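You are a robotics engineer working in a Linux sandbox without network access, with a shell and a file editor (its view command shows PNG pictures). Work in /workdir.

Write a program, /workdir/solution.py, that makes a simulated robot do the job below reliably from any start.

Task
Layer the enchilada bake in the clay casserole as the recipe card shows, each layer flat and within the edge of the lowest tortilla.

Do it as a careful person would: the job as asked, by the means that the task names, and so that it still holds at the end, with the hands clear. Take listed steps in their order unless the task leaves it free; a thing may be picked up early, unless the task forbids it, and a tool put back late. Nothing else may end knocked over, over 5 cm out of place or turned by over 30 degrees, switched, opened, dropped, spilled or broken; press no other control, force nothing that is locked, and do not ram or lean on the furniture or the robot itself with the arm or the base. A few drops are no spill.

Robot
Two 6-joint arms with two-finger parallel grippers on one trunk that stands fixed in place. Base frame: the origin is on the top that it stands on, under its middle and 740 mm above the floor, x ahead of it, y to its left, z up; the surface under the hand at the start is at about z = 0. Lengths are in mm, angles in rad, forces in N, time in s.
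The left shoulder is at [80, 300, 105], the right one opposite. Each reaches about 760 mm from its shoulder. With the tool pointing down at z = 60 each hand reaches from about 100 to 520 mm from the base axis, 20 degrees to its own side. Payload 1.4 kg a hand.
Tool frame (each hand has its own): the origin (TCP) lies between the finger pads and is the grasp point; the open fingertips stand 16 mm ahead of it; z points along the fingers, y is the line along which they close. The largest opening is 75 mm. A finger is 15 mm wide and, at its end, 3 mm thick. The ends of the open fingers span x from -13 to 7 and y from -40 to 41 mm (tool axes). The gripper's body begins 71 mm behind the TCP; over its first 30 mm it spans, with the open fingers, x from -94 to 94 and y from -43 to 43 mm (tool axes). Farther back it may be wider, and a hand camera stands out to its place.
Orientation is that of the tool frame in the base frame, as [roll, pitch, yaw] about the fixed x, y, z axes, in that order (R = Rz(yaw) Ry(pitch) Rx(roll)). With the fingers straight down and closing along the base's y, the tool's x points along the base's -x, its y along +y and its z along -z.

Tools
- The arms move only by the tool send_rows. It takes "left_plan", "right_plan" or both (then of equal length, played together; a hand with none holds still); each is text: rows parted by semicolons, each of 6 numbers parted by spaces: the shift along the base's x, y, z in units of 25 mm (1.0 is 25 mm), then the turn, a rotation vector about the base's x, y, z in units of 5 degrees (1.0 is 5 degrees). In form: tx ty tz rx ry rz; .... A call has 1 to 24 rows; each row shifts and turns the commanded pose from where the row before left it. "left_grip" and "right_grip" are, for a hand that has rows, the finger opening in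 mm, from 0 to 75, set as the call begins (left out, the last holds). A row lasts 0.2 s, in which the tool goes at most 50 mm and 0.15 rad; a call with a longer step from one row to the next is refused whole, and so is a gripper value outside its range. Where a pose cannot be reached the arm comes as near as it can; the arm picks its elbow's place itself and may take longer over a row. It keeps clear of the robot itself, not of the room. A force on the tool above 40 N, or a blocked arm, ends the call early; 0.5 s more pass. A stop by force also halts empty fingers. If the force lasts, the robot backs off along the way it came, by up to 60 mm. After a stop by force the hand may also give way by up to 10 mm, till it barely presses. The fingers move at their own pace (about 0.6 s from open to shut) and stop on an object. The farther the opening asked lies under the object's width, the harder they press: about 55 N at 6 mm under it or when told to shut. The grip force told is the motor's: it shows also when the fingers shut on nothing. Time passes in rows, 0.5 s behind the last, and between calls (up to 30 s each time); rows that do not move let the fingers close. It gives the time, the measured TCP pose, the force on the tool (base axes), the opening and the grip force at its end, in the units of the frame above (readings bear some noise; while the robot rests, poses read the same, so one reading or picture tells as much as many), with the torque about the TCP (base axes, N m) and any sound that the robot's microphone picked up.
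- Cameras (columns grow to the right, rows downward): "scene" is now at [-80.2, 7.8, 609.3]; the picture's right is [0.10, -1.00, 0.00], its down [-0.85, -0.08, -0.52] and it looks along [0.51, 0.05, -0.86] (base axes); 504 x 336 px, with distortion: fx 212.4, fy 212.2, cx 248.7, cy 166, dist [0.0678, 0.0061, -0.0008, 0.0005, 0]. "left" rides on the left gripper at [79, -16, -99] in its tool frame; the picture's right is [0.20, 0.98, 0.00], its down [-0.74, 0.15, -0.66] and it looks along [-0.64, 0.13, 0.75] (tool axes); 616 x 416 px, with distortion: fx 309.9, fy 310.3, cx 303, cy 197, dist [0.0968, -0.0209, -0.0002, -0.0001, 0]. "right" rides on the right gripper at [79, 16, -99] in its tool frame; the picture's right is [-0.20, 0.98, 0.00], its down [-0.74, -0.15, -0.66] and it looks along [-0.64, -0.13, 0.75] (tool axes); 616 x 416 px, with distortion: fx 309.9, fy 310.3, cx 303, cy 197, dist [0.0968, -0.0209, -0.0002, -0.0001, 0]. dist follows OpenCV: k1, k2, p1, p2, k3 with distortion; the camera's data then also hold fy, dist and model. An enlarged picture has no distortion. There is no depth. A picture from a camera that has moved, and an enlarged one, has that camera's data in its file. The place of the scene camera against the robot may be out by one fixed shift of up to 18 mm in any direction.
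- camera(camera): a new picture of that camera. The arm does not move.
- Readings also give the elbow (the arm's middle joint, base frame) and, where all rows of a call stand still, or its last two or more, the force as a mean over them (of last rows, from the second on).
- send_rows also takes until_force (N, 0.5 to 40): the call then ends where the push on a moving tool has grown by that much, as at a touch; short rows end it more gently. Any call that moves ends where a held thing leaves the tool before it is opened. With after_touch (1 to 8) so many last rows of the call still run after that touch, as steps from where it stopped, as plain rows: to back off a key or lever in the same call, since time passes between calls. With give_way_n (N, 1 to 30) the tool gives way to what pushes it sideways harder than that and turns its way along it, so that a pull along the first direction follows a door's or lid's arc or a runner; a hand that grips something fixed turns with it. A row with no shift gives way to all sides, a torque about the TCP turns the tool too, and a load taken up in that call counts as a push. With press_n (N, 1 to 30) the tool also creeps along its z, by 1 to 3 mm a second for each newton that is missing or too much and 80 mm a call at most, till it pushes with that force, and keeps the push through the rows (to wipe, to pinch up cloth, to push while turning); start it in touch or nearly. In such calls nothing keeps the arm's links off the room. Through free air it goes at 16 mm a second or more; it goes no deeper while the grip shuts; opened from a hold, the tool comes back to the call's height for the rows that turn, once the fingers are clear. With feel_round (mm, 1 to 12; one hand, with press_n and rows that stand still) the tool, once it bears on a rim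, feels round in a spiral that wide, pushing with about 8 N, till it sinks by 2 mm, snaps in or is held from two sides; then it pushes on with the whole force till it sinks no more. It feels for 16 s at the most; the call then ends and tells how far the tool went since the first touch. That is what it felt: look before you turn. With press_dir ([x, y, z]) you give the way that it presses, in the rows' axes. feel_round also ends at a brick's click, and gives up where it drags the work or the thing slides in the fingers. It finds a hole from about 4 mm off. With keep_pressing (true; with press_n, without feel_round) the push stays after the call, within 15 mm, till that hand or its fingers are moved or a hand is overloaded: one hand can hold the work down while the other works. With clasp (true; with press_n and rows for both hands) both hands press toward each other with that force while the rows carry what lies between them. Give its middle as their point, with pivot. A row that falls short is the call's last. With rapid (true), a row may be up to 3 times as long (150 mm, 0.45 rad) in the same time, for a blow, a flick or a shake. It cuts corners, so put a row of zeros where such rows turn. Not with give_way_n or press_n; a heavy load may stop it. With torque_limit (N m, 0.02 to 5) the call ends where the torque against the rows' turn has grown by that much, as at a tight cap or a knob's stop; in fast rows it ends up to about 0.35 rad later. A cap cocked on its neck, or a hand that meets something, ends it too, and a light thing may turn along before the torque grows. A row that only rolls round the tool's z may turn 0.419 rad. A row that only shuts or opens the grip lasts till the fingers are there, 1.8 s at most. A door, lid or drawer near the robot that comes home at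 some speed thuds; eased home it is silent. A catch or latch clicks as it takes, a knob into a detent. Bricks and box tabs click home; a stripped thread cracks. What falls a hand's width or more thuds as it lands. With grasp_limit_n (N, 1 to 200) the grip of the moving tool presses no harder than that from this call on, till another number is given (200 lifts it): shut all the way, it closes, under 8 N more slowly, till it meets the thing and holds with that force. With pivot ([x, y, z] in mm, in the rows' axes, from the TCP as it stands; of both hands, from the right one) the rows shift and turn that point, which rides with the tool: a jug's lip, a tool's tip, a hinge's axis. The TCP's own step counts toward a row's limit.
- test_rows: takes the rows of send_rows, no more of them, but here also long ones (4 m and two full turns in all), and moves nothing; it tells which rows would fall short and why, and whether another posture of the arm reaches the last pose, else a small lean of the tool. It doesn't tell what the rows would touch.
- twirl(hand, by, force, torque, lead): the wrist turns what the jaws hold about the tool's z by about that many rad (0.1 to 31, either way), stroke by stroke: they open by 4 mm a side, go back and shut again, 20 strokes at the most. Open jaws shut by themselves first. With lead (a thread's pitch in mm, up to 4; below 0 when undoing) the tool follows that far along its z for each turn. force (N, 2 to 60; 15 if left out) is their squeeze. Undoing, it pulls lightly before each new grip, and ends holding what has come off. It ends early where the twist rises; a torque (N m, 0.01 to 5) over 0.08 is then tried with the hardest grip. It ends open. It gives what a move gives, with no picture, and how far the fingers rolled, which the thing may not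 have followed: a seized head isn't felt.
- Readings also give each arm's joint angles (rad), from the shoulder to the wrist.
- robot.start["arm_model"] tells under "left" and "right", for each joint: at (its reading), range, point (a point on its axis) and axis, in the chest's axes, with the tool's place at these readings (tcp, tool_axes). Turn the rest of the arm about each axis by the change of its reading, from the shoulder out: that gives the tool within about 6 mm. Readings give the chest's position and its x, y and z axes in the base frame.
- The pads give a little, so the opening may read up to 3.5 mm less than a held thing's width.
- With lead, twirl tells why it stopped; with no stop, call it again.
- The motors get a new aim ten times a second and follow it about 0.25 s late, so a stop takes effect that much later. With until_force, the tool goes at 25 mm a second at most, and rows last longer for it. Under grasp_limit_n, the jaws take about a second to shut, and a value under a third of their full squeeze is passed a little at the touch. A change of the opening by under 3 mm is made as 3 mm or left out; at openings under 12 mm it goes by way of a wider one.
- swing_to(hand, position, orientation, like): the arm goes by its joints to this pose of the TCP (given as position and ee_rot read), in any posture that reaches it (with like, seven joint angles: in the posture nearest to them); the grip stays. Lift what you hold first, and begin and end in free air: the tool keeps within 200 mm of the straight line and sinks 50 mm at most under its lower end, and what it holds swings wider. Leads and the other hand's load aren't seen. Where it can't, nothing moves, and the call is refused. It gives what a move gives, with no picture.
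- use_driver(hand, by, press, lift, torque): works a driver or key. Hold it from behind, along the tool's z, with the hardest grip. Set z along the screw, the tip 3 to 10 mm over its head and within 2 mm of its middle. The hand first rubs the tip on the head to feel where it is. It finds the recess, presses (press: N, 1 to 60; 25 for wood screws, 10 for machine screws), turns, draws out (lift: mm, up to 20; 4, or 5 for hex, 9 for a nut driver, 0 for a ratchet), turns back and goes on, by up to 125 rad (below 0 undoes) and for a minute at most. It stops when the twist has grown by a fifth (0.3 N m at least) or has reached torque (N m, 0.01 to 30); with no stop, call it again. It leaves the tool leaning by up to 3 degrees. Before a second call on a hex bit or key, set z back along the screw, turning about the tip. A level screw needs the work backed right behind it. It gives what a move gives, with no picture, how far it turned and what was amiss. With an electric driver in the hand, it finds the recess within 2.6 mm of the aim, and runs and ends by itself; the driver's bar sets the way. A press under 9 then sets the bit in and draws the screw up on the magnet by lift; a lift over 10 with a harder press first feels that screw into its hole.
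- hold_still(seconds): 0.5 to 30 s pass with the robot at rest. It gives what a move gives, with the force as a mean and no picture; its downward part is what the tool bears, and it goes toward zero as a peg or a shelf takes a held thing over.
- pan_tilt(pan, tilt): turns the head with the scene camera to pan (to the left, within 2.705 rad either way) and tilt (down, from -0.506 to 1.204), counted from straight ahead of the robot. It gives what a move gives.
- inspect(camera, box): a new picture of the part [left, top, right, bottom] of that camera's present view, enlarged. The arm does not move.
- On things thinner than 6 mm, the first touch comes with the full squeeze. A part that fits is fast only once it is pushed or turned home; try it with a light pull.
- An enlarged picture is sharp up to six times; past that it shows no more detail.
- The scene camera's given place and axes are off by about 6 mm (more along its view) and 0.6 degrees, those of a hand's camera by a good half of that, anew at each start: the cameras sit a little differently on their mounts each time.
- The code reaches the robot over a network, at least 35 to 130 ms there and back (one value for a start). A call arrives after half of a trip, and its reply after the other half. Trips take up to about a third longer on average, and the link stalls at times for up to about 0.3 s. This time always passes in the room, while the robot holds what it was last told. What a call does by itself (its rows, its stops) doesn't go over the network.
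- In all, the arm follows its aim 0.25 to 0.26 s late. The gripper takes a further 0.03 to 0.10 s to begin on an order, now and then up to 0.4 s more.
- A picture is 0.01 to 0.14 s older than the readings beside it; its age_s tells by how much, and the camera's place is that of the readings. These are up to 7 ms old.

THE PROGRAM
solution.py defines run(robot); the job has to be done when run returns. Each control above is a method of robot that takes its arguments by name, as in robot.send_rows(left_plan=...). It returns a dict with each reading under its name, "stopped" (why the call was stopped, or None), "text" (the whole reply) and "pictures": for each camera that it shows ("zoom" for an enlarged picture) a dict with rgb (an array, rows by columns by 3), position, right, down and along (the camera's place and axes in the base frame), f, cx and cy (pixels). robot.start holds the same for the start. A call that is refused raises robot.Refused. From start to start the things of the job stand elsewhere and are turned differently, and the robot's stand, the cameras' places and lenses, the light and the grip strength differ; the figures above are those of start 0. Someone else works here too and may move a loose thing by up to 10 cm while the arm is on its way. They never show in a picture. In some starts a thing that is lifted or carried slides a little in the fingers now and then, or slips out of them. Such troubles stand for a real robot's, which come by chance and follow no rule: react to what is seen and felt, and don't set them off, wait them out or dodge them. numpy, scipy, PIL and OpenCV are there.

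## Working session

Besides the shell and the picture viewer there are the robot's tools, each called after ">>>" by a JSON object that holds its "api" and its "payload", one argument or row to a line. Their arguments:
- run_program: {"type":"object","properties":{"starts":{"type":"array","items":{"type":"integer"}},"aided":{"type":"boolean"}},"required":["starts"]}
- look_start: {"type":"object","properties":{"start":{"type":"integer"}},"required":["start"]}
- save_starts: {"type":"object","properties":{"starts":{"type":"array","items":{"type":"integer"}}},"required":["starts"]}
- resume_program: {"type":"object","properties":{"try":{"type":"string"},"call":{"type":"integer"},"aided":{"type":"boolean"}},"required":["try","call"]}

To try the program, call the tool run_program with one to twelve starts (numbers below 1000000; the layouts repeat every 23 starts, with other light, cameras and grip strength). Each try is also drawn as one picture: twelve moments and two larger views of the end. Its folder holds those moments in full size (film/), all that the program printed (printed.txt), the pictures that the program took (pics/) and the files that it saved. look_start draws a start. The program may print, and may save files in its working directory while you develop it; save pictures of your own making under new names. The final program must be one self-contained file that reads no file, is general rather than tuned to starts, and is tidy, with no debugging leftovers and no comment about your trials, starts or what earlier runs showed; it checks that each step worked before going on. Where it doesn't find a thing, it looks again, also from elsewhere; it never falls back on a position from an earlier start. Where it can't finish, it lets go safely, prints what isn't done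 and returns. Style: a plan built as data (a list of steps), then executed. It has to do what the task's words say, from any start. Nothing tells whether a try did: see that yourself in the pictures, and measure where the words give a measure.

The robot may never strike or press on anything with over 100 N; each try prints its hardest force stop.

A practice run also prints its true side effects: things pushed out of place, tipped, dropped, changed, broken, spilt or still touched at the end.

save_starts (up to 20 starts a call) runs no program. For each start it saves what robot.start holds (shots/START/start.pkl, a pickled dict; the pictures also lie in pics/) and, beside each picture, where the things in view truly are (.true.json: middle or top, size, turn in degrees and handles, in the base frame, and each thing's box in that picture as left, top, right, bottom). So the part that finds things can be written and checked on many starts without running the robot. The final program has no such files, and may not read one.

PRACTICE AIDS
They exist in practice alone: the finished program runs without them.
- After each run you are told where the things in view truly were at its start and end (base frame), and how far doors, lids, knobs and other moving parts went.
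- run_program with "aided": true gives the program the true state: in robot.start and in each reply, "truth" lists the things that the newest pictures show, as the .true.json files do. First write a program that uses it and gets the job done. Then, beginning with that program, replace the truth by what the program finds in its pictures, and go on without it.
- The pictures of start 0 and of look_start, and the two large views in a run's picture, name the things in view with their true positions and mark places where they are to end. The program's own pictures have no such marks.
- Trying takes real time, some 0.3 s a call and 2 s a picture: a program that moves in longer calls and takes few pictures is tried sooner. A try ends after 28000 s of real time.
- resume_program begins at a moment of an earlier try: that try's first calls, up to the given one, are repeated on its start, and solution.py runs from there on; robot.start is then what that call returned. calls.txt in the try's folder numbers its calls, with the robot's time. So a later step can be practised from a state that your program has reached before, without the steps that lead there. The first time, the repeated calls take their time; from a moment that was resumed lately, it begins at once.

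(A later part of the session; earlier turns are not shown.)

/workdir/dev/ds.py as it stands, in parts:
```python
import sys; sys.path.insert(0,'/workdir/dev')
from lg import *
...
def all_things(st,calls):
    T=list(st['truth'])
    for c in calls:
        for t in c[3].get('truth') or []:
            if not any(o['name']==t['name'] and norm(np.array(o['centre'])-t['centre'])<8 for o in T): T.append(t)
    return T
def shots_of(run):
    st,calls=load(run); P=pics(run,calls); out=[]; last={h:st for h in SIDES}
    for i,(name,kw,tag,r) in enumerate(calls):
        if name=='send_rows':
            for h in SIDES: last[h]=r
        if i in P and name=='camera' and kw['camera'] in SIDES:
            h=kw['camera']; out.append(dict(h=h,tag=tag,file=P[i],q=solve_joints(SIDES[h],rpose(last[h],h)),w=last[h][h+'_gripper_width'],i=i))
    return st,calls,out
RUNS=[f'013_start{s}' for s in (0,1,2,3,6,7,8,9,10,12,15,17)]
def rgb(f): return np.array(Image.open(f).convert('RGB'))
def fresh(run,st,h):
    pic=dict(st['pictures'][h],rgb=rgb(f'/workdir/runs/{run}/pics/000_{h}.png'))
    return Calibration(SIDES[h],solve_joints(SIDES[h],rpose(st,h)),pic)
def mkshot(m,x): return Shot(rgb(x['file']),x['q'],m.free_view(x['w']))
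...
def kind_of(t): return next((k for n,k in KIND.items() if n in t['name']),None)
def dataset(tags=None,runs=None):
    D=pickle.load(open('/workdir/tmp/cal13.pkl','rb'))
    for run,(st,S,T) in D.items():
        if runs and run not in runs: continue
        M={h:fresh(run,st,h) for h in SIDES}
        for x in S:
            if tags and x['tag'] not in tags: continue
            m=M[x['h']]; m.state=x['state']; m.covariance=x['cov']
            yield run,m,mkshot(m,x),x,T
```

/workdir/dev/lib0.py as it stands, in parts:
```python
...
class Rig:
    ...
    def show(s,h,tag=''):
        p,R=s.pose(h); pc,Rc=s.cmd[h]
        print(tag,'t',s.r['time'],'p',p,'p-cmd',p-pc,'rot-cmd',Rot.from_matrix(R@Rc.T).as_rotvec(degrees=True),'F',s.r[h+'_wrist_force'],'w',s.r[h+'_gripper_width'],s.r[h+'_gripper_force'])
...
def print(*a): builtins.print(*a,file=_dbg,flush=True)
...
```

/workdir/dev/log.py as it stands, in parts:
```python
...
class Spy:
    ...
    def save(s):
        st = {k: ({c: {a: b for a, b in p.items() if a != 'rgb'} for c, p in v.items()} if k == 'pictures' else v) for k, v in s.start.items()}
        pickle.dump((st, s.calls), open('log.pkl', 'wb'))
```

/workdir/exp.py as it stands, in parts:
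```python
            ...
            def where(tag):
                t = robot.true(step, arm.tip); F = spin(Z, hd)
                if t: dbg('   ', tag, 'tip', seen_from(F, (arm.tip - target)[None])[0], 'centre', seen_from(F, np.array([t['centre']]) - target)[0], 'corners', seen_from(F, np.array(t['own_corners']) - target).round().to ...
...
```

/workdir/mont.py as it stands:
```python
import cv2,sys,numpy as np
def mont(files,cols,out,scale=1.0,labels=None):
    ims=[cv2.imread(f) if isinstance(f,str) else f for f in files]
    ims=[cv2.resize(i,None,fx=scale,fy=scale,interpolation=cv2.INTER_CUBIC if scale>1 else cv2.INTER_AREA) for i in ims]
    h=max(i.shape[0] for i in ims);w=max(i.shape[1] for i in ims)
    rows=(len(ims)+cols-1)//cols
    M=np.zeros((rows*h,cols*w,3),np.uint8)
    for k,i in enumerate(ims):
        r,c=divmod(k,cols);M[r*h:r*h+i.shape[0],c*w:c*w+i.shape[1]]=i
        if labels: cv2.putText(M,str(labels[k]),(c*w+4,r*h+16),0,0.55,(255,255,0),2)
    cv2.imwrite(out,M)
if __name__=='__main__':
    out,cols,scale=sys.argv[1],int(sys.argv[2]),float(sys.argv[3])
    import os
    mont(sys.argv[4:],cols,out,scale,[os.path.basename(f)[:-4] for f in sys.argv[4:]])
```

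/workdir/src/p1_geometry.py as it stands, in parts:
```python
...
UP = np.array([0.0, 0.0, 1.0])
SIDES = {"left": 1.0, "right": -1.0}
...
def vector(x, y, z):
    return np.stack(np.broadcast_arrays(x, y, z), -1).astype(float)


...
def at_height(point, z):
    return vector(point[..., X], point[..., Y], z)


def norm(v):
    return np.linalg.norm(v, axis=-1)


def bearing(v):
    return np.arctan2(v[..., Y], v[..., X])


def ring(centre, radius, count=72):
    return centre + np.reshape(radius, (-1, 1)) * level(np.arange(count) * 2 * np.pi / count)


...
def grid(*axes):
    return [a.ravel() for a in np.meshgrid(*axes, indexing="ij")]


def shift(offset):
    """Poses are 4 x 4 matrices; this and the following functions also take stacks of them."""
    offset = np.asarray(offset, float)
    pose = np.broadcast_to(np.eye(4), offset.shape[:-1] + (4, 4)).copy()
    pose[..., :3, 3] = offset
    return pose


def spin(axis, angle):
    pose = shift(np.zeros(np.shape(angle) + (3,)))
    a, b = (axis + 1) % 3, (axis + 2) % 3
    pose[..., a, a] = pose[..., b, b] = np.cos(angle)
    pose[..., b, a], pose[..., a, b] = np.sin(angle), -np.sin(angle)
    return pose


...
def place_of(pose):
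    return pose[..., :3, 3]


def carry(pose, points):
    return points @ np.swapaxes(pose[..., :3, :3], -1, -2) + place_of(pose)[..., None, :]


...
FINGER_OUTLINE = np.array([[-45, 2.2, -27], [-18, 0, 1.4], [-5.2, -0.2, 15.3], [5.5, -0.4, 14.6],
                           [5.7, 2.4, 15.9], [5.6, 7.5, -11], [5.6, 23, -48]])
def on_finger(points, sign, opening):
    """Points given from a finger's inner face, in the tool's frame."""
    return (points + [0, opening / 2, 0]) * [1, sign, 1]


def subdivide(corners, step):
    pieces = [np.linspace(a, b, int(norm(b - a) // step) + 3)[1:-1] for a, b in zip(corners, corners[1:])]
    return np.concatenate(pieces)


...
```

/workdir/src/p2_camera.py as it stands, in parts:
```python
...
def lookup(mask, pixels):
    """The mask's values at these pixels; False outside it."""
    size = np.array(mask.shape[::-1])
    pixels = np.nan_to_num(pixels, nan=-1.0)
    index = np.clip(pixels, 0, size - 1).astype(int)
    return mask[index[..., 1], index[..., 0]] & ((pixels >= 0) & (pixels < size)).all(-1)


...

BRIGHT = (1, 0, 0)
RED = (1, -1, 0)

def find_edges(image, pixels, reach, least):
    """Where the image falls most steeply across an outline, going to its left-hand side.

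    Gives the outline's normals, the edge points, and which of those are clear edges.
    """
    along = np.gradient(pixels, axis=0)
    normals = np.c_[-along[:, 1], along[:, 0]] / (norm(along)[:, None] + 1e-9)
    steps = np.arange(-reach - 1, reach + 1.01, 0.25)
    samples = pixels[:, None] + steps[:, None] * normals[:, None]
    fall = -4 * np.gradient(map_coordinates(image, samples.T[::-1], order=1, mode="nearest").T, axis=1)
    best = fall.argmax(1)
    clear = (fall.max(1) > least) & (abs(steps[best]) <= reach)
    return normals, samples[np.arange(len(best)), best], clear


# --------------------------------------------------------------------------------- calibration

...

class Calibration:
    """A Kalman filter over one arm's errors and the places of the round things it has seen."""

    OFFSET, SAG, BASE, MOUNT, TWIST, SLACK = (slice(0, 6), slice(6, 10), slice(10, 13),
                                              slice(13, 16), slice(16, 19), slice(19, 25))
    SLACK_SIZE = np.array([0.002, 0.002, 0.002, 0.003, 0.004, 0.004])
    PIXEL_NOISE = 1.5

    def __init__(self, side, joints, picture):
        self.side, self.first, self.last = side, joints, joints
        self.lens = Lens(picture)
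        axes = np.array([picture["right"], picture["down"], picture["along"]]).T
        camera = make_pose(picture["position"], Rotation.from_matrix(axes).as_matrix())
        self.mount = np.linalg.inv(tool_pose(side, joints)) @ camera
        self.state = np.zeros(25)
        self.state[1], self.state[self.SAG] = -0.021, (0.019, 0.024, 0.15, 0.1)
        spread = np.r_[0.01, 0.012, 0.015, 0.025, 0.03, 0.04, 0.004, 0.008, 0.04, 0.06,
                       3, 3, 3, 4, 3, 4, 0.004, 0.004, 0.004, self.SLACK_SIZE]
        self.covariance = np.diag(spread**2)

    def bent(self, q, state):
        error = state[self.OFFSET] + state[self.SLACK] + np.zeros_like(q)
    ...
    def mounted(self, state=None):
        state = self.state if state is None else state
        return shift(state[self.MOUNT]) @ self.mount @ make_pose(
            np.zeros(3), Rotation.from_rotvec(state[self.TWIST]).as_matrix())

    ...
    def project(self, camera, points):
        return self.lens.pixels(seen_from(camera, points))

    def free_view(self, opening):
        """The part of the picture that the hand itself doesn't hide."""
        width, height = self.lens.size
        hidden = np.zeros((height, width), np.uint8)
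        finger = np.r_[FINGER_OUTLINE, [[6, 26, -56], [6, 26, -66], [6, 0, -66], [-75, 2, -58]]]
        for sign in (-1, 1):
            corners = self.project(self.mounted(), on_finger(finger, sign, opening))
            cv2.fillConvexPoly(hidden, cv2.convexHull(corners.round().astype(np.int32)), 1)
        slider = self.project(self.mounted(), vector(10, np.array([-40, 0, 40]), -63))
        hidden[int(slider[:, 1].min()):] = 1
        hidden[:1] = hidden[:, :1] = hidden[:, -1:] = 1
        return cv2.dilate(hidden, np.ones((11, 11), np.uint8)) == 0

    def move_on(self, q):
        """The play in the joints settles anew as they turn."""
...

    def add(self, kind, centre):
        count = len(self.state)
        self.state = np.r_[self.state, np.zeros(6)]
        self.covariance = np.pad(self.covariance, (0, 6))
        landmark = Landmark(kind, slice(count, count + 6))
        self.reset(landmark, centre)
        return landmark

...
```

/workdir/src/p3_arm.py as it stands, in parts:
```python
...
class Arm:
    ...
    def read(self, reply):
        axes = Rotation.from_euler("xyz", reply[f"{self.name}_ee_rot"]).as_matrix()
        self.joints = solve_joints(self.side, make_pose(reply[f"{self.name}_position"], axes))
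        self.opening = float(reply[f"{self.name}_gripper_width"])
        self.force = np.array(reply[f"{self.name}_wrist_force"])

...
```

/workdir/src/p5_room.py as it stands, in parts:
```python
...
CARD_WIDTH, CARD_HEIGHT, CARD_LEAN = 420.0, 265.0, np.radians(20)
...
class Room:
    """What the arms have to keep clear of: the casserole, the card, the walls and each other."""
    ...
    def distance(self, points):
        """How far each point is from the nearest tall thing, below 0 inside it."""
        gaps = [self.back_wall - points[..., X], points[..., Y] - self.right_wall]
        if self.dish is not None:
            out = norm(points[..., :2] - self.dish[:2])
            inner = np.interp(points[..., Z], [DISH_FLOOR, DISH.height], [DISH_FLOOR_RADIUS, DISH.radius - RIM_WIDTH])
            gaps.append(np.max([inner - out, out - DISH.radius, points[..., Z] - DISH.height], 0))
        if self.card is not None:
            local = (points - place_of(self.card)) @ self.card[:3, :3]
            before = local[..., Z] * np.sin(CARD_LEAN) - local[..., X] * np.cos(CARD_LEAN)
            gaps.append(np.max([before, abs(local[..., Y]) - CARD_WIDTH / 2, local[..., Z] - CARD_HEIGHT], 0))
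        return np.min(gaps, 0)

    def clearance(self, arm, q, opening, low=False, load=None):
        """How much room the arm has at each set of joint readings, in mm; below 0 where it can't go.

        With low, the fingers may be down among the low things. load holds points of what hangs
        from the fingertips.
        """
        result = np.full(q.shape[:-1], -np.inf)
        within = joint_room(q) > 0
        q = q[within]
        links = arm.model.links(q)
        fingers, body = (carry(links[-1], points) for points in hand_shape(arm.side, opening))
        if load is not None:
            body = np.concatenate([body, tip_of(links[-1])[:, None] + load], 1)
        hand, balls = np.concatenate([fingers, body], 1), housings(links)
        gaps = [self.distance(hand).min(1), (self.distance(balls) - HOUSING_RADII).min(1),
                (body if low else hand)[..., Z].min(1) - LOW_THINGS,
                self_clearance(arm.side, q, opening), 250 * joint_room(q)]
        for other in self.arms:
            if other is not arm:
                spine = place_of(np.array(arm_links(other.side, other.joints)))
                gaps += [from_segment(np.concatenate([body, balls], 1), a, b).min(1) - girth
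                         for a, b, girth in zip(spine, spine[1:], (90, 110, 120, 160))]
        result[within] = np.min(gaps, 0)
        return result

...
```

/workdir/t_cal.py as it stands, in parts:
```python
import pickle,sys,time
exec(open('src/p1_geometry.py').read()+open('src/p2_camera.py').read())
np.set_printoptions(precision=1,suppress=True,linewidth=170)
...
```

```bash
cd /workdir && mkdir -p old && cp -r src old/src_ctx3 && python3 - <<'E'
s=open('src/p2_camera.py').read()
a=s.index('BRIGHT = (1, 0, 0)'); b=s.index('def find_edges')
s=s[:a]+'''BRIGHT, PALE, RED, GREEN, WARM = (1, 0, 0), (0, 0, 1), (1, -1, 0), (-0.6, 1, -0.4), (1, 0, -1)


'''+s[b:]
a=s.index('# --------------------------------------------------------------------------------- calibration'); b=s.index('class Calibration:')
s=s[:a]+'''# -------------------------------------------------------------------------------------- things

def mushroom_face(x, y):
    cap = (np.hypot(x / 19.3, (y + 4) / 21.8) < 1) & (y > -4.5)
    gills = np.hypot((abs(x) - 12) / 4.8, (y + 1.6) / 2.1) < 1
    return cap & ~gills | (abs(x) < 6.5) & (y > -17.5) & (y < 0)


def onion_face(x, y):
    return (np.hypot(x, y + 11) < 22) & (y > -11)


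def jalapeno_face(x, y):
    return abs(np.hypot(x, y) - 11.8) < 2.2


@dataclass(frozen=True)
class Kind:
    """A kind of thing: its size, the height of its edge, the tint in which it stands out, and its looks."""
    name: str
    radius: float
    height: float
    tint: tuple
    face: object = None
    turns: bool = False

    def covers(self, x, y):
        return self.face(x, y) if self.face else np.hypot(x, y) < self.radius


DISH = Kind("casserole", 100.0, 43.0, RED)
TORTILLA = Kind("tortilla", 69.1, 19.0, BRIGHT)
CHEESE = Kind("cheese slice", 56.2, 19.0, BRIGHT)
MUSHROOM = Kind("mushroom slice", 20.0, 10.0, PALE, mushroom_face, True)
ONION = Kind("onion slice", 24.0, 10.0, PALE, onion_face, True)
JALAPENO = Kind("jalapeno ring", 14.0, 10.0, GREEN, jalapeno_face)
SHEETS, TOPPINGS = (TORTILLA, CHEESE), (MUSHROOM, ONION, JALAPENO)
ROUNDS = (DISH, *SHEETS)
RIM_WIDTH, SLATE_HEIGHT = 6.0, 8.0


# --------------------------------------------------------------------------------- calibration

@dataclass(eq=False)
class Landmark:
    """A thing whose middle and wavy outline are part of an arm's calibration."""
    kind: Kind
    index: np.ndarray
    yaw: float = 0.0
    support: float = 0.0

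    def centre(self, state):
        return state[self.index[:3]]

    def outline(self, state, inset=0.0):
        angle = np.arange(72) * 2 * np.pi / 72
        waves = np.c_[np.cos(3 * angle), np.sin(3 * angle), np.cos(7 * angle), np.sin(7 * angle)]
        return ring(self.centre(state), self.kind.radius - inset + waves @ state[self.index[3:]])


'''+s[b:]
s=s.replace('the places of the round things it has seen','the places of the things it has seen')
s=s.replace('''        self.covariance = np.diag(spread**2)
''','''        self.covariance = np.diag(spread**2)
        self.landmarks = []
''')
a=s.index('    def add(self, kind, centre):')
s=s[:a]+'''    def add(self, kind, centre, height_spread=0.1):
        landmark = Landmark(kind, len(self.state) + np.arange(7))
        self.state = np.r_[self.state, centre, np.zeros(4)]
        self.covariance = np.pad(self.covariance, (0, 7))
        self.covariance[landmark.index, landmark.index] = np.r_[40, 40, height_spread,
                                                                np.full(4, 0.6 if kind in SHEETS else 0.01)]**2
        self.landmarks.append(landmark)
        return landmark

    def drop(self, landmark):
        self.state = np.delete(self.state, landmark.index)
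        self.covariance = np.delete(np.delete(self.covariance, landmark.index, 0), landmark.index, 1)
        self.landmarks.remove(landmark)
        for other in self.landmarks:
            other.index = other.index - 7 * (other.index[0] > landmark.index[0])

    def loosen(self, landmark, spread):
        """Allows that the thing may have shifted by about that much."""
        self.covariance[landmark.index[:2], landmark.index[:2]] += spread**2

    def centre(self, landmark):
        return landmark.centre(self.state)

    def known(self, *kinds):
        return [landmark for landmark in self.landmarks if landmark.kind in kinds]

    def nearest(self, kind, place, within):
        near = [m for m in self.known(kind) if norm((self.centre(m) - place)[:2]) < within]
        return min(near, key=lambda m: norm(self.centre(m) - place), default=None)

    def fuse(self, measure, landmarks, reaches, noise=PIXEL_NOISE):
        """Updates the filter; measure(reach) gives a function that tells a state's misses, in pixels."""
        prior, weight = self.state.copy(), np.linalg.inv(self.covariance)
        used = np.concatenate([np.arange(self.SLACK.stop), *(landmark.index for landmark in landmarks)])
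        nudges = np.diag(np.sqrt(np.diag(self.covariance)) * 1e-3)[used]
        for reach in reaches:
            misses, origin = measure(reach), self.state
            miss = misses(origin)
            slope = np.zeros((len(miss), len(origin)))
            slope[:, used] = np.array([(misses(origin + nudge) - miss) / nudge.max() for nudge in nudges]).T
            for _ in range(4):
                left = miss + slope @ (self.state - origin)
                trust = slope.T / (noise**2 * (1 + (left / (reach / 3))**2))
                information = weight + trust @ slope
                self.state = self.state - np.linalg.solve(information, trust @ left + weight @ (self.state - prior))
        self.covariance = np.linalg.inv(information)

    def fit_points(self, shot, landmarks, pixels, noise):
        """Refines the filter from the pixels at which the landmarks' middles show."""
        def misses(state):
            centres = np.array([landmark.centre(state) for landmark in landmarks])
            return (self.project(self.camera(shot.joints, state), centres) - pixels).ravel()

        self.fuse(lambda reach: misses, landmarks, (300, 8 * noise), noise)

    def fit_outlines(self, outlines, curves, landmarks, reaches):
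        """Pulls outlines onto the edges in pictures; tells for each how many points show and how many fit.

        outlines(state) gives the pixels of each; curves holds for each the image, its mask of
        usable pixels, the least contrast, and which points count.
        """
        def search(reach):
            for pixels, (image, free, least, counts) in zip(outlines(self.state), curves):
                normals, edges, clear = find_edges(image, pixels, reach, least)
                shown = lookup(free, pixels) & counts
                yield normals * (shown & clear & lookup(free, edges))[:, None], edges, shown, pixels

        def measure(reach):
            normals, edges, *_ = map(np.concatenate, zip(*search(reach)))
            return lambda state: ((np.concatenate(outlines(state)) - edges) * normals).sum(1)

        self.fuse(measure, landmarks, reaches)
        return [(shown.sum(), (normals.any(1) & (norm(pixels - edges) < 1.5)).sum())
                for normals, edges, shown, pixels in search(3)]

    def fit_fingers(self, shots, opening):
        """Finds how the camera sits on the hand, from the fingers' outline against changing backgrounds."""
        image = np.log(np.mean([shot.rgb[..., 0] for shot in shots], 0) + 12)
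        outline = subdivide(FINGER_OUTLINE, 6)
        fingers = [on_finger(outline, sign, opening)[::-sign] for sign in (-1, 1)]
        curves = [(-cv2.GaussianBlur(image, (0, 0), 0.8), np.ones(image.shape, bool), 0.05, True)] * 2
        self.fit_outlines(lambda state: [self.project(self.mounted(state), finger) for finger in fingers],
                          curves, [], (24, 12, 5, 3))

    def fit_rounds(self, shot, landmarks, reaches=(10, 5, 3)):
        """Refines the filter from the edges of round things, and notes each one's share of fitting edge."""
        eye = place_of(self.camera(shot.joints))
        parts, curves = [], []
        for landmark in landmarks:
            if landmark.kind is DISH:
                rim = landmark.outline(self.state)
                outward = (rim - self.centre(landmark)) / DISH.radius
                wall_hidden = ((eye - rim) * outward).sum(1) < 0.1 * (eye[Z] - DISH.height)
                parts += [(landmark, 0.0), (landmark, RIM_WIDTH)]
                curves += [(shot.channel(RED), shot.free, 0.035, wall_hidden),
                           (-shot.channel((0.5, 0.5, 0)), shot.free, 0.035, True)]
            else:
                parts.append((landmark, 0.0))
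                curves.append((shot.channel(BRIGHT), shot.free, 0.04, True))

        def outlines(state):
            camera = self.camera(shot.joints, state)
            return [self.project(camera, landmark.outline(state, inset)) for landmark, inset in parts]

        counts = self.fit_outlines(outlines, curves, landmarks, reaches)
        for landmark in landmarks:
            shown, fitting = np.sum([c for c, part in zip(counts, parts) if part[0] is landmark], 0)
            landmark.support = fitting / max(shown, 20)
'''
open('src/p2_camera.py','w').write(s)
E
cat > src/p4_vision.py <<'E'


# -------------------------------------------------------------------------------------- seeing

@dataclass
class Sighting:
    kind: Kind
    centre: np.ndarray
    pixel: np.ndarray
    yaw: float
    score: float


class TopView:
    """A shot redrawn on a level plane: for each cell its place and its colour, and whether it is seen."""

    def __init__(self, model, shot, centre, half, step, flattest=0.35):
        self.model, self.camera, self.step = model, model.camera(shot.joints), step
        self.eye = place_of(self.camera)
        cells = np.arange(-(half // step), half // step + 1) * step
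        self.places = centre + vector(cells[:, None], cells[None, :], 0)
        pixels = np.clip(model.project(self.camera, self.places), -9, 9999).astype(np.float32)
        rays = self.eye - self.places
        self.seen = lookup(shot.free, pixels) & (rays[..., Z] > flattest * norm(rays))
        self.colour = cv2.remap(shot.colour, pixels, None, cv2.INTER_LINEAR)

    def channel(self, tint):
        return self.colour @ np.float32(tint)

    def slopes(self, tint, blur, faint=0.08):
        """The way in which the tint grows at each cell; about 1 long at an edge, be it strong or weak."""
        sigma, seen = blur / self.step, self.seen.astype(np.float32)
        smooth = cv2.GaussianBlur(self.channel(tint) * seen, (0, 0), sigma) / (
            cv2.GaussianBlur(seen, (0, 0), sigma) + 1e-6)
        slopes = np.array(np.gradient(smooth)) * 2.5 * sigma
        return (slopes * seen / (np.hypot(*slopes) + faint)).astype(np.float32)

    def match(self, slopes, covers, size, yaw, fewest):
        """For each cell, how well the edges about it fit the shape; less where under that share of it shows."""
        half = int(size / self.step) + 4
        fine = (np.arange(-3 * half - 1, 3 * half + 2) / 3) * self.step
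        x, y = fine[:, None], fine[None, :]
        shape = np.float32(covers(x * np.cos(yaw) + y * np.sin(yaw), y * np.cos(yaw) - x * np.sin(yaw)))
        edges = np.array(np.gradient(cv2.GaussianBlur(shape, (0, 0), 1.8)[1::3, 1::3]))
        fit, shown = (sum(cv2.filter2D(image, -1, kernel, borderType=cv2.BORDER_CONSTANT) for image, kernel in pairs)
                      for pairs in (zip(slopes, edges), [(np.float32(self.seen), np.hypot(*edges))]))
        return fit / np.maximum(shown, fewest * np.hypot(*edges).sum())

    def find(self, kind, least, fewest=0.8, yaws=None):
        """The things of this kind that show here, the clearest first."""
        if yaws is None:
            yaws = np.radians(np.arange(0, 360, 12)) if kind.turns else [0.0]
        slopes = self.slopes(kind.tint, 0.9 * self.step)
        scores = np.array([self.match(slopes, kind.covers, kind.radius, yaw, fewest) for yaw in yaws])
        score = scores.max(0)
        peaks = (score > least) & (score == maximum_filter(score, int(kind.radius / self.step) * 2 + 1))
        sightings = []
        for i, j in np.argwhere(peaks[1:-1, 1:-1]) + 1:
            turn = scores[:, i, j].argmax()
            between_cells = vector(summit(*scores[turn, i - 1:i + 2, j]), summit(*scores[turn, i, j - 1:j + 2]), 0)
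            centre = self.places[i, j] + self.step * between_cells
            sightings.append(Sighting(kind, centre, self.model.project(self.camera, centre[None])[0],
                                      yaws[turn], score[i, j]))
        return sorted(sightings, key=lambda sighting: -sighting.score)


def summit(before, at, after):
    """Where the parabola through three evenly spaced values peaks, counted from the middle one."""
    return float(np.clip((after - before) / (4 * at - 2 * before - 2 * after + 1e-9), -0.5, 0.5))
E
sed -i "s/^KIND=.*/KIND={'tort':TORTILLA,'chee':CHEESE,'cass':DISH}; TOP={'mush':MUSHROOM,'onio':ONION,'jala':JALAPENO}/" dev/ds.py
python3 - <<'E'
s=open('/workdir/dev/ds.py').read()
s=s.replace("m.state=x['state']; m.covariance=x['cov']","m.state=x['state'][:25].copy(); m.covariance=x['cov'][:25,:25].copy(); m.landmarks=[]")
open('/workdir/dev/ds.py','w').write(s)
E
cat > an15.py <<'E'
import sys; sys.path.insert(0,'/workdir/dev')
from ds import *
import time
R={k:([],[]) for k in ROUNDS}; t0=time.time()
for run in RUNS:
    st,calls,S=shots_of(run); T=all_things(st,calls)
    for h in SIDES:
        m=fresh(run,st,h); X_=[x for x in S if x['h']==h and x['tag']=='survey']; shots=[mkshot(m,x) for x in X_]
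        m.fit_fingers(shots,75.); out=[]
        for k,sh in enumerate(shots):
            sh.free=m.free_view(75.); eye=place_of(m.camera(sh.joints))
            for kind in ROUNDS:
                for s in TopView(m,sh,at_height(eye,kind.height),480,4,.4).find(kind,.25,.6):
                    d=min(norm((s.centre-t['centre'])[:2]) for t in T if kind_of(t) is kind)
                    R[kind][int(d>45)].append(s.score)
                    if kind is DISH and d<45: out.append(f"{k}:{s.score:.2f}/{d:.0f}")
        print(run[9:],h[0],' '.join(out),end=' | ')
print(time.time()-t0)
for k,(a,b) in R.items(): print(k.name,len(a),np.percentile(a,[10,25,50,75,90]),len(b),np.sort(b)[-6:])
E
python3 an15.py
```

```text
0 l 0:0.67/23 2:0.40/15 3:0.74/19 4:0.67/16 | 0 r  | 1 l 4:0.77/20 | 1 r 4:0.58/11 | 2 l 0:0.44/1 2:0.40/6 3:0.60/11 4:0.74/4 | 2 r  | 3 l  | 3 r 1:0.40/18 2:0.57/14 3:0.55/28 4:0.65/22 | 6 l 0:0.40/16 2:0.48/1 3:0.53/22 4:0.69/24 | 6 r  | 7 l 0:0.32/16 2:0.48/8 3:0.43/21 4:0.70/19 | 7 r  | 8 l 0:0.32/19 3:0.45/21 4:0.78/23 | 8 r 3:0.36/40 4:0.42/33 | 9 l 0:0.52/21 2:0.44/15 3:0.74/17 4:0.67/14 | 9 r  | 10 l 3:0.26/10 4:0.68/5 | 10 r 4:0.59/34 | 12 l 3:0.31/14 4:0.77/17 | 12 r 4:0.54/6 | 15 l 0:0.55/13 2:0.45/12 3:0.71/14 4:0.64/16 | 15 r  | 17 l 2:0.47/9 4:0.60/37 | 17 r  | 12.558525323867798
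casserole 43 [0.37 0.44 0.55 0.67 0.74] 85 [0.33 0.33 0.35 0.37 0.43 0.43]
tortilla 140 [0.46 0.58 0.67 0.74 0.77] 800 [0.6  0.6  0.61 0.61 0.64 0.66]
cheese slice 114 [0.39 0.6  0.75 0.79 0.81] 1088 [0.62 0.62 0.62 0.62 0.68 0.7 ]
```

```bash
cd /workdir && python3 - <<'E'
s=open('src/p4_vision.py').read()
s=s.replace("return (slopes * seen / (np.hypot(*slopes) + faint)).astype(np.float32)","return (slopes * seen / (maximum_filter(np.hypot(*slopes), 3) + faint)).astype(np.float32)")
open('src/p4_vision.py','w').write(s)
s=open('an15.py').read()
s=s.replace("R[kind][int(d>45)].append(s.score)","R[kind][int(d>45)].append(s.score)\n                    if d>45 and s.score>.42: o=min(T,key=lambda t:norm(s.centre-t['centre'])); FP.append((round(float(s.score),2),kind.name[:3],run[9:],h[0],k,s.centre[:2].round().tolist(),o['name'][:9],round(norm(s.centre-o['centre']))))").replace("t0=time.time()","t0=time.time(); FP=[]")
s=s.replace("        print(run[9:],h[0],' '.join(out),end=' | ')\n","")
s+="print(len(FP)); [print(f) for f in sorted(FP)[::-1][:14]]\n"
open('an15.py','w').write(s)
E
python3 an15.py
```

```text
10.75111985206604
casserole 42 [0.35 0.38 0.47 0.55 0.63] 11 [0.26 0.26 0.27 0.29 0.35 0.36]
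tortilla 137 [0.36 0.44 0.51 0.56 0.6 ] 457 [0.46 0.48 0.5  0.51 0.52 0.54]
cheese slice 108 [0.35 0.5  0.58 0.61 0.64] 691 [0.47 0.48 0.48 0.5  0.51 0.51]
46
(0.54, 'tor', '3', 'r', 2, [227.0, -227.0], 'clay cass', 27)
(0.52, 'tor', '3', 'r', 4, [249.0, -248.0], 'clay cass', 32)
(0.51, 'tor', '7', 'l', 4, [271.0, 137.0], 'clay cass', 9)
(0.51, 'che', '3', 'r', 4, [232.0, -10.0], 'sauced to', 32)
(0.51, 'che', '3', 'r', 2, [216.0, -236.0], 'clay cass', 41)
(0.5, 'tor', '12', 'r', 4, [588.0, -292.0], 'mushroom ', 46)
(0.5, 'che', '1', 'r', 3, [616.0, -249.0], 'onion sli', 23)
(0.48, 'tor', '0', 'l', 0, [386.0, 133.0], 'clay cass', 34)
(0.48, 'che', '8', 'l', 0, [295.0, 431.0], 'sauced to', 17)
(0.48, 'che', '3', 'r', 4, [260.0, -256.0], 'clay cass', 41)
(0.47, 'che', '6', 'l', 2, [273.0, 163.0], 'clay cass', 31)
(0.47, 'che', '3', 'r', 3, [229.0, -9.0], 'sauced to', 32)
(0.46, 'tor', '6', 'l', 4, [290.0, 144.0], 'clay cass', 6)
(0.46, 'tor', '3', 'r', 3, [242.0, -221.0], 'clay cass', 12)
```

```bash
cd /workdir && cat > an17.py <<'E'
import sys; sys.path.insert(0,'/workdir/dev')
from ds import *
tiles=[]
for run,h,k in (('013_start12','r',4),('013_start0','l',2)):
    h={'r':'right','l':'left'}[h]
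    st,calls,S=shots_of(run); m=fresh(run,st,h); shots=[mkshot(m,x) for x in S if x['h']==h and x['tag']=='survey']; m.fit_fingers(shots,75.); sh=shots[k]; sh.free=m.free_view(75.)
    v=TopView(m,sh,at_height(place_of(m.camera(sh.joints)),19),480,4,.4)
    sl=v.slopes(BRIGHT,3.6); sc=v.match(sl,TORTILLA.covers,69,0,.6)
    a=np.clip(np.exp(v.colour)-12,0,255)*v.seen[...,None]
    tiles.append(np.hstack([a,np.dstack([128+127*sl[0],128+127*sl[1],128+0*sc]),np.dstack([np.clip(sc*400,0,255)]*3)]))
Image.fromarray(cv2.resize(np.vstack(tiles).astype(np.uint8),None,fx=2,fy=2)).save('tmp/a.png')
E
python3 an17.py
```

```text
(no output)
```

View /workdir/tmp/a.png

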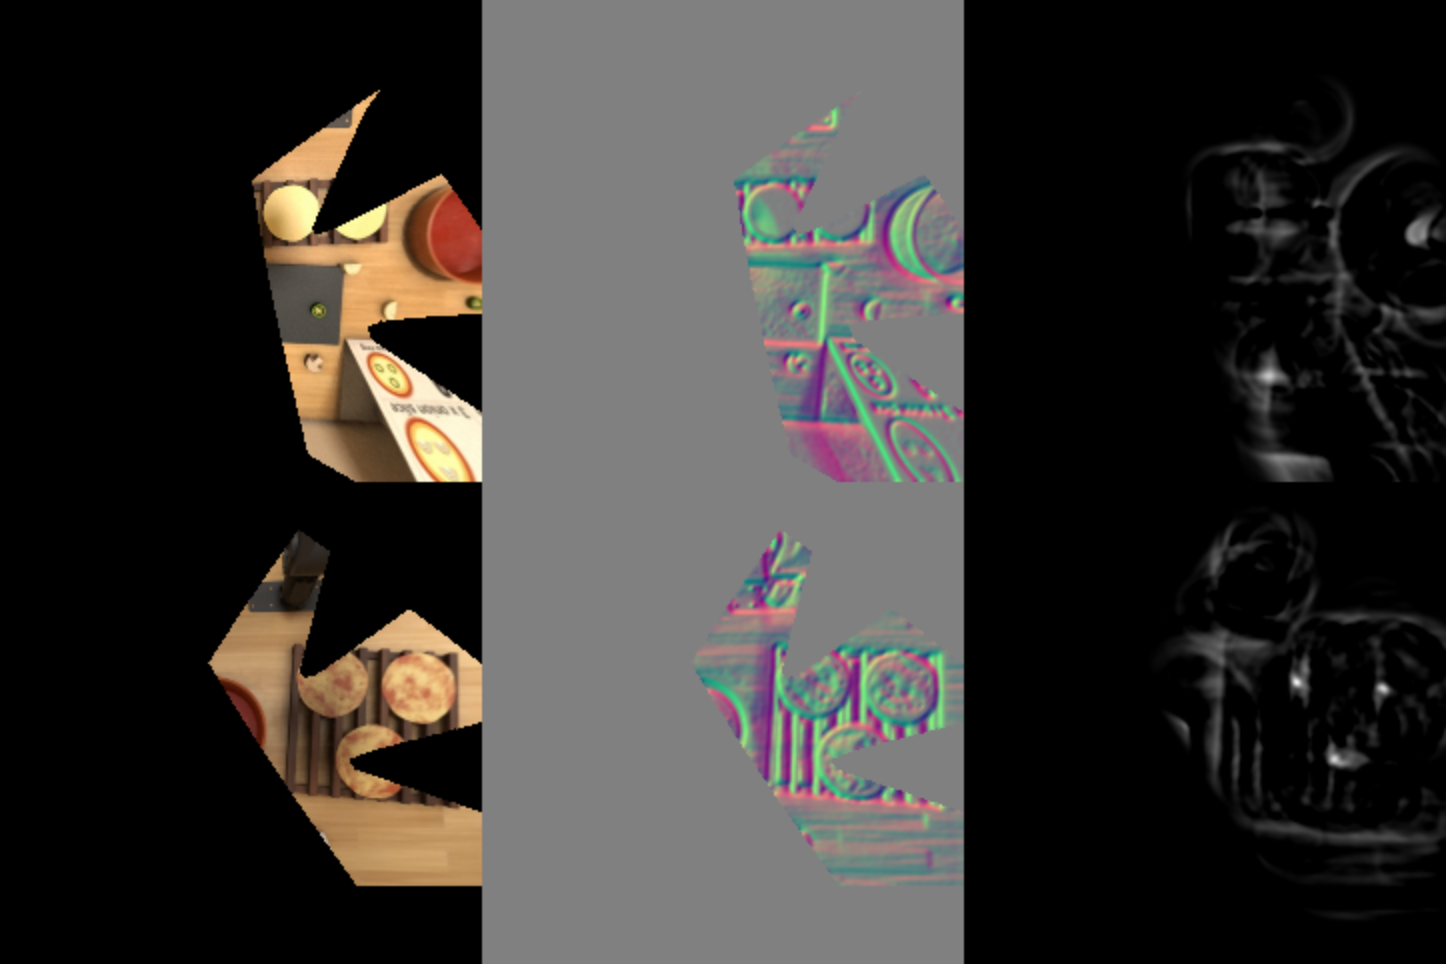

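```bash
cd /workdir && python3 - <<'E'
s=open('src/p4_vision.py').read()
a=s.index('    def slopes('); b=s.index('    def match(')
s=s[:a]+'''    def smoothed(self, image, blur):
        seen = np.float32(self.seen)
        total, weight = (cv2.GaussianBlur(part, (0, 0), blur / self.step) for part in (image * seen, seen))
        return total / (weight + 1e-6)

    def slopes(self, tint, blur, faint):
        """The way in which the tint grows at each cell; about 1 long at any edge that is more than faint."""
        image = self.channel(tint)
        slopes = np.array(np.gradient(self.smoothed(image, blur) - self.smoothed(image, 4 * blur))) * 3.5 * blur / self.step
        return np.float32(slopes * self.seen / (maximum_filter(np.hypot(*slopes), 3) + faint))

'''+s[b:]
s=s.replace("self.slopes(kind.tint, 0.9 * self.step)","self.slopes(kind.tint, 0.9 * self.step, FAINT)")
open('src/p4_vision.py','w').write(s)
E
for f in 0.1 0.25; do sed "s/^import time/import time,lg; lg.FAINT=$f/" an15.py > tmp/x.py; python3 tmp/x.py | head -9; done
cat > an18.py <<'E'
import sys; sys.path.insert(0,'/workdir/dev')
from ds import *
import time,lg; lg.FAINT=float(sys.argv[1]); step=float(sys.argv[2])
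R={k:([],[],[]) for k in TOPPINGS}; t0=time.time(); FP=[]; n=0
for run,m,sh,x,T in dataset(('scan','close')):
    n+=1
    if n%2: continue
    eye=place_of(m.camera(sh.joints)); v=TopView(m,sh,at_height(eye,14),300,step,.55)
    for key,kind in TOP.items():
        S=v.find(kind,.2,.85); tr=[t for t in T if t['name'][:4]==key]
        for t in tr:
            c=np.array(t['centre'])+5*UP; d=eye-c
            if lookup(sh.free,m.project(v.camera,ring(c,26,12))).all() and d[2]>.62*norm(d) and norm(d)<380 and abs(d[:2]).max()<270:
                s=[s for s in S if norm((s.centre-c)[:2])<18]
                R[kind][0].append(s[0].score if s else 0)
                if s and kind.turns: R[kind][2].append(abs((np.degrees(s[0].yaw)-t['yaw']+180)%360-180))
                if not s or s[0].score<.4: print('  weak',run[9:],x['file'][-13:],key,c,t['tilt'],round(float(s[0].score),2) if s else 0)
        for s in S:
            if min(norm((s.centre-t['centre'])[:2]) for t in tr)>18:
                o=min(T,key=lambda t:norm(s.centre-t['centre'])); R[kind][1].append(s.score)
                FP.append((round(float(s.score),2),key,run[9:],x['file'][-13:],s.centre[:2].round().tolist(),o['name'][:9],round(norm(s.centre-o['centre']))))
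print(time.time()-t0,n)
for k,(a,b,c) in R.items(): print(k.name,len(a),np.percentile(a,[0,10,25,50,90]),len(b),np.sort(b)[-6:],np.sort(c)[-4:])
[print(f) for f in sorted(FP)[::-1][:12]]
E
python3 an18.py 0.08 1.5
```

```text
11.009530305862427
casserole 36 [0.31 0.33 0.38 0.43 0.5 ] 3 [0.26 0.26 0.28]
tortilla 127 [0.3  0.38 0.43 0.48 0.51] 156 [0.4  0.41 0.41 0.41 0.41 0.43]
cheese slice 107 [0.31 0.44 0.52 0.55 0.58] 207 [0.36 0.37 0.37 0.37 0.38 0.38]
1
(0.43, 'tor', '7', 'l', 4, [272.0, 137.0], 'clay cass', 8)
10.486185312271118
casserole 28 [0.26 0.28 0.3  0.33 0.39] 0 []
tortilla 116 [0.29 0.34 0.37 0.41 0.43] 35 [0.31 0.31 0.33 0.33 0.33 0.37]
cheese slice 98 [0.33 0.39 0.45 0.48 0.51] 28 [0.28 0.28 0.31 0.31 0.32 0.33]
0
  weak 12 100_right.png mush [ 608. -342.   10.] 0 0
  weak 12 122_right.png mush [ 602. -250.   10.] 0 0
  weak 17 096_right.png mush [411. -35.  10.] 0 0
53.18607139587402 96
mushroom slice 27 [0.   0.29 0.51 0.56 0.6 ] 502 [0.38 0.38 0.39 0.4  0.4  0.41] [5. 5. 5. 6.]
onion slice 14 [0.45 0.49 0.52 0.54 0.58] 823 [0.46 0.46 0.47 0.47 0.48 0.49] [5. 5. 6. 6.]
jalapeno ring 26 [0.42 0.47 0.51 0.57 0.61] 5 [0.2  0.21 0.21 0.22 0.22] []
(0.49, 'onio', '8', '093_right.png', [447.0, 215.0], 'sauced to', 135)
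(0.48, 'onio', '9', '097_right.png', [593.0, -29.0], 'mushroom ', 128)
(0.47, 'onio', '3', '101_right.png', [144.0, -748.0], 'cheese sl', 70)
(0.47, 'onio', '17', '096_right.png', [300.0, -202.0], 'cheese sl', 69)
(0.46, 'onio', '8', '093_right.png', [338.0, 224.0], 'sauced to', 84)
(0.46, 'onio', '15', '097_right.png', [595.0, -60.0], 'mushroom ', 134)
(0.45, 'onio', '6', '100_right.png', [328.0, -374.0], 'cheese sl', 70)
(0.45, 'onio', '3', '094_right.png', [344.0, 206.0], 'sauced to', 88)
(0.45, 'onio', '10', '096_right.png', [689.0, -225.0], 'onion sli', 126)
(0.45, 'onio', '1', '098_right.png', [582.0, -124.0], 'mushroom ', 103)
(0.45, 'onio', '0', '103_right.png', [296.0, -359.0], 'cheese sl', 69)
(0.44, 'onio', '7', '092_right.png', [464.0, 316.0], 'sauced to', 134)
```

```bash
cd /workdir && python3 - <<'E'
s=open('src/p4_vision.py').read()
s=s.replace("self.slopes(kind.tint, 0.9 * self.step, FAINT)","self.slopes(kind.tint, 0.9 * self.step, 0.25 if kind in SHEETS else 0.08)")
s+='''

def spot_rounds(model, shot):
    """Finds the casserole and the sheets in a shot, and makes landmarks of those that are new."""
    eye = place_of(model.camera(shot.joints))
    sightings = [sighting for kind in ROUNDS
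                 for sighting in TopView(model, shot, at_height(eye, kind.height), 480, 4, 0.4).find(kind, 0.29, 0.6)]
    sightings.sort(key=lambda sighting: -sighting.score)
    again = {model.nearest(sighting.kind, sighting.centre, 45): sighting for sighting in sightings[::-1]}
    again.pop(None, None)
    if again:
        model.fit_points(shot, list(again), [sighting.pixel for sighting in again.values()], 4.0)
        model.fit_rounds(shot, list(again))
    for sighting in sightings:
        kind = sighting.kind
        centre = model.locate(shot, sighting.pixel, kind.height)
        taken = any(norm(model.centre(other) - centre) < 0.8 * (kind.radius + other.kind.radius)
                    for other in model.known(*ROUNDS))
        if taken or (np.median(shot.channel(RED)[patch(sighting.pixel, 12)]) > 0.6) != (kind is DISH):
            continue
        before = model.state, model.covariance
        landmark = model.add(kind, centre)
        model.fit_rounds(shot, [landmark], (16, 8, 4, 3))
        if landmark.support < 0.7:
            model.drop(landmark)
            model.state, model.covariance = before


def patch(pixel, half):
    column, row = np.maximum(pixel.astype(int), half)
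    return np.s_[row - half:row + half, column - half:column + half]


def contrast(views, tint, inner, outers, room):
    """For each row of points, how steadily the tint is higher at the inner ones than at all the outer ones."""
    votes = []
    for model, shot in views:
        camera, image = model.camera(shot.joints), np.where(shot.free, shot.channel(tint), np.nan)
        points = np.array([inner, *outers])
        values = map_coordinates(image, np.moveaxis(model.project(camera, points), -1, 0)[::-1], order=0, cval=np.nan)
        vote = np.tanh((values[0] - np.maximum(values[1], np.fmax.reduce(values[1:]))) / 0.12)
        votes.append(np.where((norm(inner - place_of(camera)) > 750) | room.hides(inner, place_of(camera)), np.nan, vote))
    votes = np.concatenate(votes, -1)
    return np.nansum(votes, -1) / (np.isfinite(votes).sum(-1) + inner.shape[-2])


def find_card(views, room):
    """The pose of the middle of the recipe card's lower edge."""
    def border(inset):
        side, top = CARD_WIDTH / 2 - inset, CARD_HEIGHT - inset
        corners = np.array([[0, side, top], [0, side, inset], [0, -side, inset], [0, -side, top]])
        return carry(spin(Y, CARD_LEAN), subdivide(corners, 25))

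    best = np.array([550.0, 0.0, 0.0])
    for step, counts, inset in ((14, (16, 30, 0), 9), (7, (2, 3, 4), 6), (2, (3, 4, 3), 4)):
        options = best + np.c_[tuple(grid(*(np.arange(-n, n + 1) for n in counts)))] * step * np.array([1, 1, 0.005])
        poses = shift(at_height(options, 0)) @ spin(Z, options[:, 2])
        score = contrast(views, PALE, carry(poses, border(inset)), [carry(poses, border(-inset))], room)
        best = options[score.argmax()]
    return poses[score.argmax()], score.max()


def find_wall(views, room, start, end, outward):
    """How far outward from the line between two points the wooden top ends."""
    distances = np.arange(0, 650, 3.0)
    lines = np.linspace(start, end, 30) + distances[:, None, None] * outward
    score = contrast(views, WARM, lines - 9 * outward, [lines + beyond * outward for beyond in (9, 60, 150, 280)], room)
    score = np.convolve(score, np.ones(5) / 5, "same")
    return distances[score.argmax()], score.max()
'''
open('src/p4_vision.py','w').write(s)
s=open('src/p2_camera.py').read()
s=s.replace('''    def free_view(self''','''    def locate(self, shot, pixel, height):
        """The point at this height that shows at the pixel."""
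        camera = self.camera(shot.joints)
        ray = camera[:3, :3] @ self.lens.rays(pixel)
        return place_of(camera) + ray * (height - place_of(camera)[Z]) / ray[Z]

    def free_view(self''')
open('src/p2_camera.py','w').write(s)
s=open('src/p5_room.py').read()
s=s.replace('''    def clearance(self, arm''','''    def hides(self, points, eye):
        """Which of the points can't be seen from there for the card or the casserole."""
        hidden = np.zeros(points.shape[:-1], bool)
        if self.card is not None:
            near, far = self.on_card(eye), self.on_card(points)
            crossing = far + (near - far) * far[..., :1] / (far[..., :1] - near[X] + 1e-9)
            hidden |= (far[..., X] > -3) & (abs(crossing[..., Y]) < CARD_WIDTH / 2 + 6) & (crossing[..., Z] < CARD_HEIGHT)
        if self.dish is not None:
            for z in (10, DISH.height):
                crossing = points + (eye - points) * np.maximum(z - points[..., 2:], 0) / (eye[Z] - points[..., 2:])
                hidden |= (norm(crossing[..., :2] - self.dish[:2]) < DISH.radius) & (points[..., Z] < DISH.height)
        return hidden

    def on_card(self, points):
        """Points in the card's frame: x into its face, z up along it."""
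        face = self.card @ spin(Y, CARD_LEAN)
        return (points - place_of(face)) @ face[:3, :3]

    def clearance(self, arm''')
s=s.replace('''            local = (points - place_of(self.card)) @ self.card[:3, :3]
            before = local[..., Z] * np.sin(CARD_LEAN) - local[..., X] * np.cos(CARD_LEAN)
            gaps.append(np.max([before, abs(local[..., Y]) - CARD_WIDTH / 2, local[..., Z] - CARD_HEIGHT], 0))
''','''            local = self.on_card(points)
            gaps.append(np.max([-local[..., X], abs(local[..., Y]) - CARD_WIDTH / 2, points[..., Z] - CARD_HEIGHT], 0))
''')
open('src/p5_room.py','w').write(s)
E
cat > an19.py <<'E'
import sys; sys.path.insert(0,'/workdir/dev')
from ds import *
import time
for run in RUNS[int(sys.argv[1])::2]:
    st,calls,S=shots_of(run); T=all_things(st,calls); views=[]; t0=time.time(); out=[]
    for h in SIDES:
        m=fresh(run,st,h); shots=[mkshot(m,x) for x in S if x['h']==h and x['tag']=='survey']
        m.fit_fingers(shots,75.)
        for sh in shots*2:
            sh.free=m.free_view(75.); m.move_on(sh.joints); spot_rounds(m,sh)
        views+=[(m,sh) for sh in shots]
        out.append(h[0]+': '+' '.join(l.kind.name[:2]+str((m.centre(l)-min([t for t in T if kind_of(t) is l.kind],key=lambda t:norm(m.centre(l)-t['centre']))['centre'])[:2].round().astype(int).tolist()).replace(' ','') for l in m.landmarks))
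    t1=time.time(); room=Room([])
    room.card,sc=find_card(views,room)
    d,s1=find_wall(views[5:],room,vector(150,-350,0),vector(650,-350,0),vector(0,-1,0)); room.right_wall=-350-d
    d,s2=find_wall(views[5:],room,vector(500,room.right_wall+20,0),vector(500,room.right_wall+400,0),vector(1,0,0))
    print(run[9:],*out,'\n    card',place_of(room.card)[:2],np.degrees(bearing(room.card[:3,0])).round(1),round(sc,2),'walls',room.right_wall,round(s1,2),500+d,round(s2,2),'t %.1f %.1f'%(t1-t0,time.time()-t1),flush=True)
E
export OMP_NUM_THREADS=1 OPENBLAS_NUM_THREADS=1; python3 an19.py 0 > tmp/o0.txt & python3 an19.py 1 > tmp/o1.txt; wait; cat tmp/o0.txt tmp/o1.txt
```

```text
Traceback (most recent call last):
  File "/workdir/an19.py", line 14, in <module>
    room.card,sc=find_card(views,room)
                 ~~~~~~~~~^^^^^^^^^^^^
  File "<string>", line 798, in find_card
  File "<string>", line 779, in contrast
ValueError: setting an array element with a sequence. The requested array has an inhomogeneous shape after 2 dimensions. The detected shape was (2, 2013) + inhomogeneous part.
Traceback (most recent call last):
  File "/workdir/an19.py", line 14, in <module>
    room.card,sc=find_card(views,room)
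                 ~~~~~~~~~^^^^^^^^^^^^
  File "<string>", line 798, in find_card
  File "<string>", line 779, in contrast
ValueError: setting an array element with a sequence. The requested array has an inhomogeneous shape after 2 dimensions. The detected shape was (2, 2013) + inhomogeneous part.
```

```bash
cd /workdir && python3 - <<'E'
s=open('src/p4_vision.py').read()
s=s.replace("""        corners = np.array([[0, side, top], [0, side, inset], [0, -side, inset], [0, -side, top]])
        return carry(spin(Y, CARD_LEAN), subdivide(corners, 25))""","""        upright = np.linspace(10, top - 10, 10)
        return carry(spin(Y, CARD_LEAN), np.r_[vector(0, side, upright), vector(0, -side, upright),
                                               vector(0, np.linspace(-200, 200, 17), inset)])""").replace("side, top = CARD_WIDTH / 2 - inset, CARD_HEIGHT - inset\n        upright = np.linspace(10, top - 10, 10)","side, upright = CARD_WIDTH / 2 - inset, np.linspace(12, CARD_HEIGHT - 20, 10)")
open('src/p4_vision.py','w').write(s)
E
export OMP_NUM_THREADS=1 OPENBLAS_NUM_THREADS=1; python3 an19.py 0 > tmp/o0.txt & python3 an19.py 1 > tmp/o1.txt; wait; cat tmp/o0.txt tmp/o1.txt
```

```text
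0 l: ca[4,1] to[1,0] to[-2,2] to[-4,-2] r: ch[-2,0] ch[0,-1] ch[2,-4] 
    card [562. 133.] 0.6 0.55 walls -473.0 0.63 737.0 0.59 t 5.9 0.4
2 l: ca[4,-1] to[-6,0] to[-7,-5] to[-3,-3] r: ch[-6,0] ch[-2,0] ch[4,-2] 
    card [ 740. -323.] -2.0 0.48 walls -473.0 0.54 731.0 0.54 t 5.6 0.3
6 l: to[1,-5] ca[-2,-2] to[1,-2] to[4,-5] r: ch[1,1] ch[1,0] ch[1,-2] 
    card [550. 151.] 2.9 0.67 walls -467.0 0.69 740.0 0.67 t 5.7 0.3
8 l: to[-1,-4] to[0,-4] to[-1,-2] ca[-2,-3] r: ch[1,3] ch[-6,5] ch[8,1] ca[18,-5] 
    card [ 562. -116.] 1.1 0.36 walls -572.0 0.44 734.0 0.46 t 5.8 0.3
10 l: to[-6,-5] to[0,-4] to[-4,1] ca[6,0] r: ch[-2,-3] ch[-12,-1] ch[8,-5] ca[23,-12] 
    card [554.  54.] 2.0 0.44 walls -593.0 0.32 740.0 0.47 t 5.5 0.3
15 l: ca[-2,-1] to[2,-1] to[3,-4] to[6,-2] r: ch[1,-1] ch[4,-3] ch[7,-6] 
    card [550. 119.] 0.0 0.61 walls -473.0 0.65 740.0 0.57 t 6.2 0.4
1 l: to[-2,0] to[-2,-4] to[1,-3] ca[6,-1] r: ch[2,-1] ch[2,2] ch[3,-2] ca[4,-2] 
    card [555.  46.] 2.0 0.56 walls -569.0 0.6 749.0 0.61 t 5.7 0.4
3 l: to[-2,1] to[0,3] to[-2,3] r: ch[3,-2] ch[10,-1] to[-24,-1] 
    card [ 491. -186.] 2.6 0.62 walls -779.0 0.33 689.0 0.43 t 4.7 0.4
7 l: to[1,-7] to[4,-5] to[0,-2] ca[-6,-1] r: ch[-2,2] ch[3,0] ch[6,-3] 
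    card [557. 140.] 1.1 0.59 walls -473.0 0.56 740.0 0.62 t 5.8 0.4
9 l: ca[5,0] to[-2,2] to[0,-1] to[-4,-3] r: ch[-2,-1] ch[0,-2] ch[0,-5] 
    card [ 747. -266.] -1.1 0.5 walls -470.0 0.68 737.0 0.66 t 6.0 0.4
12 l: to[2,-3] to[0,-5] to[0,-2] ca[-4,-2] r: ch[1,6] ch[-2,8] ch[3,5] ca[6,2] 
    card [552.  25.] 0.6 0.61 walls -563.0 0.6 740.0 0.58 t 6.1 0.3
17 l: to[5,1] to[9,-7] to[14,0] ca[-8,2] r: ch[3,1] ch[2,1] ch[2,-1] 
    card [548. 111.] -1.1 0.52 walls -470.0 0.7 746.0 0.59 t 5.4 0.3
numpy/_core/fromnumeric.py:3860: RuntimeWarning: Mean of empty slice.
  return _methods._mean(a, axis=axis, dtype=dtype,
numpy/_core/_methods.py:144: RuntimeWarning: invalid value encountered in divide
  ret = ret.dtype.type(ret / rcount)
```

```bash
cd /workdir && python3 mont.py tmp/a.png 3 1.0 shots/{3,8,2,6,19,14}/pics/000_scene.png
```

```text
(no output)
```

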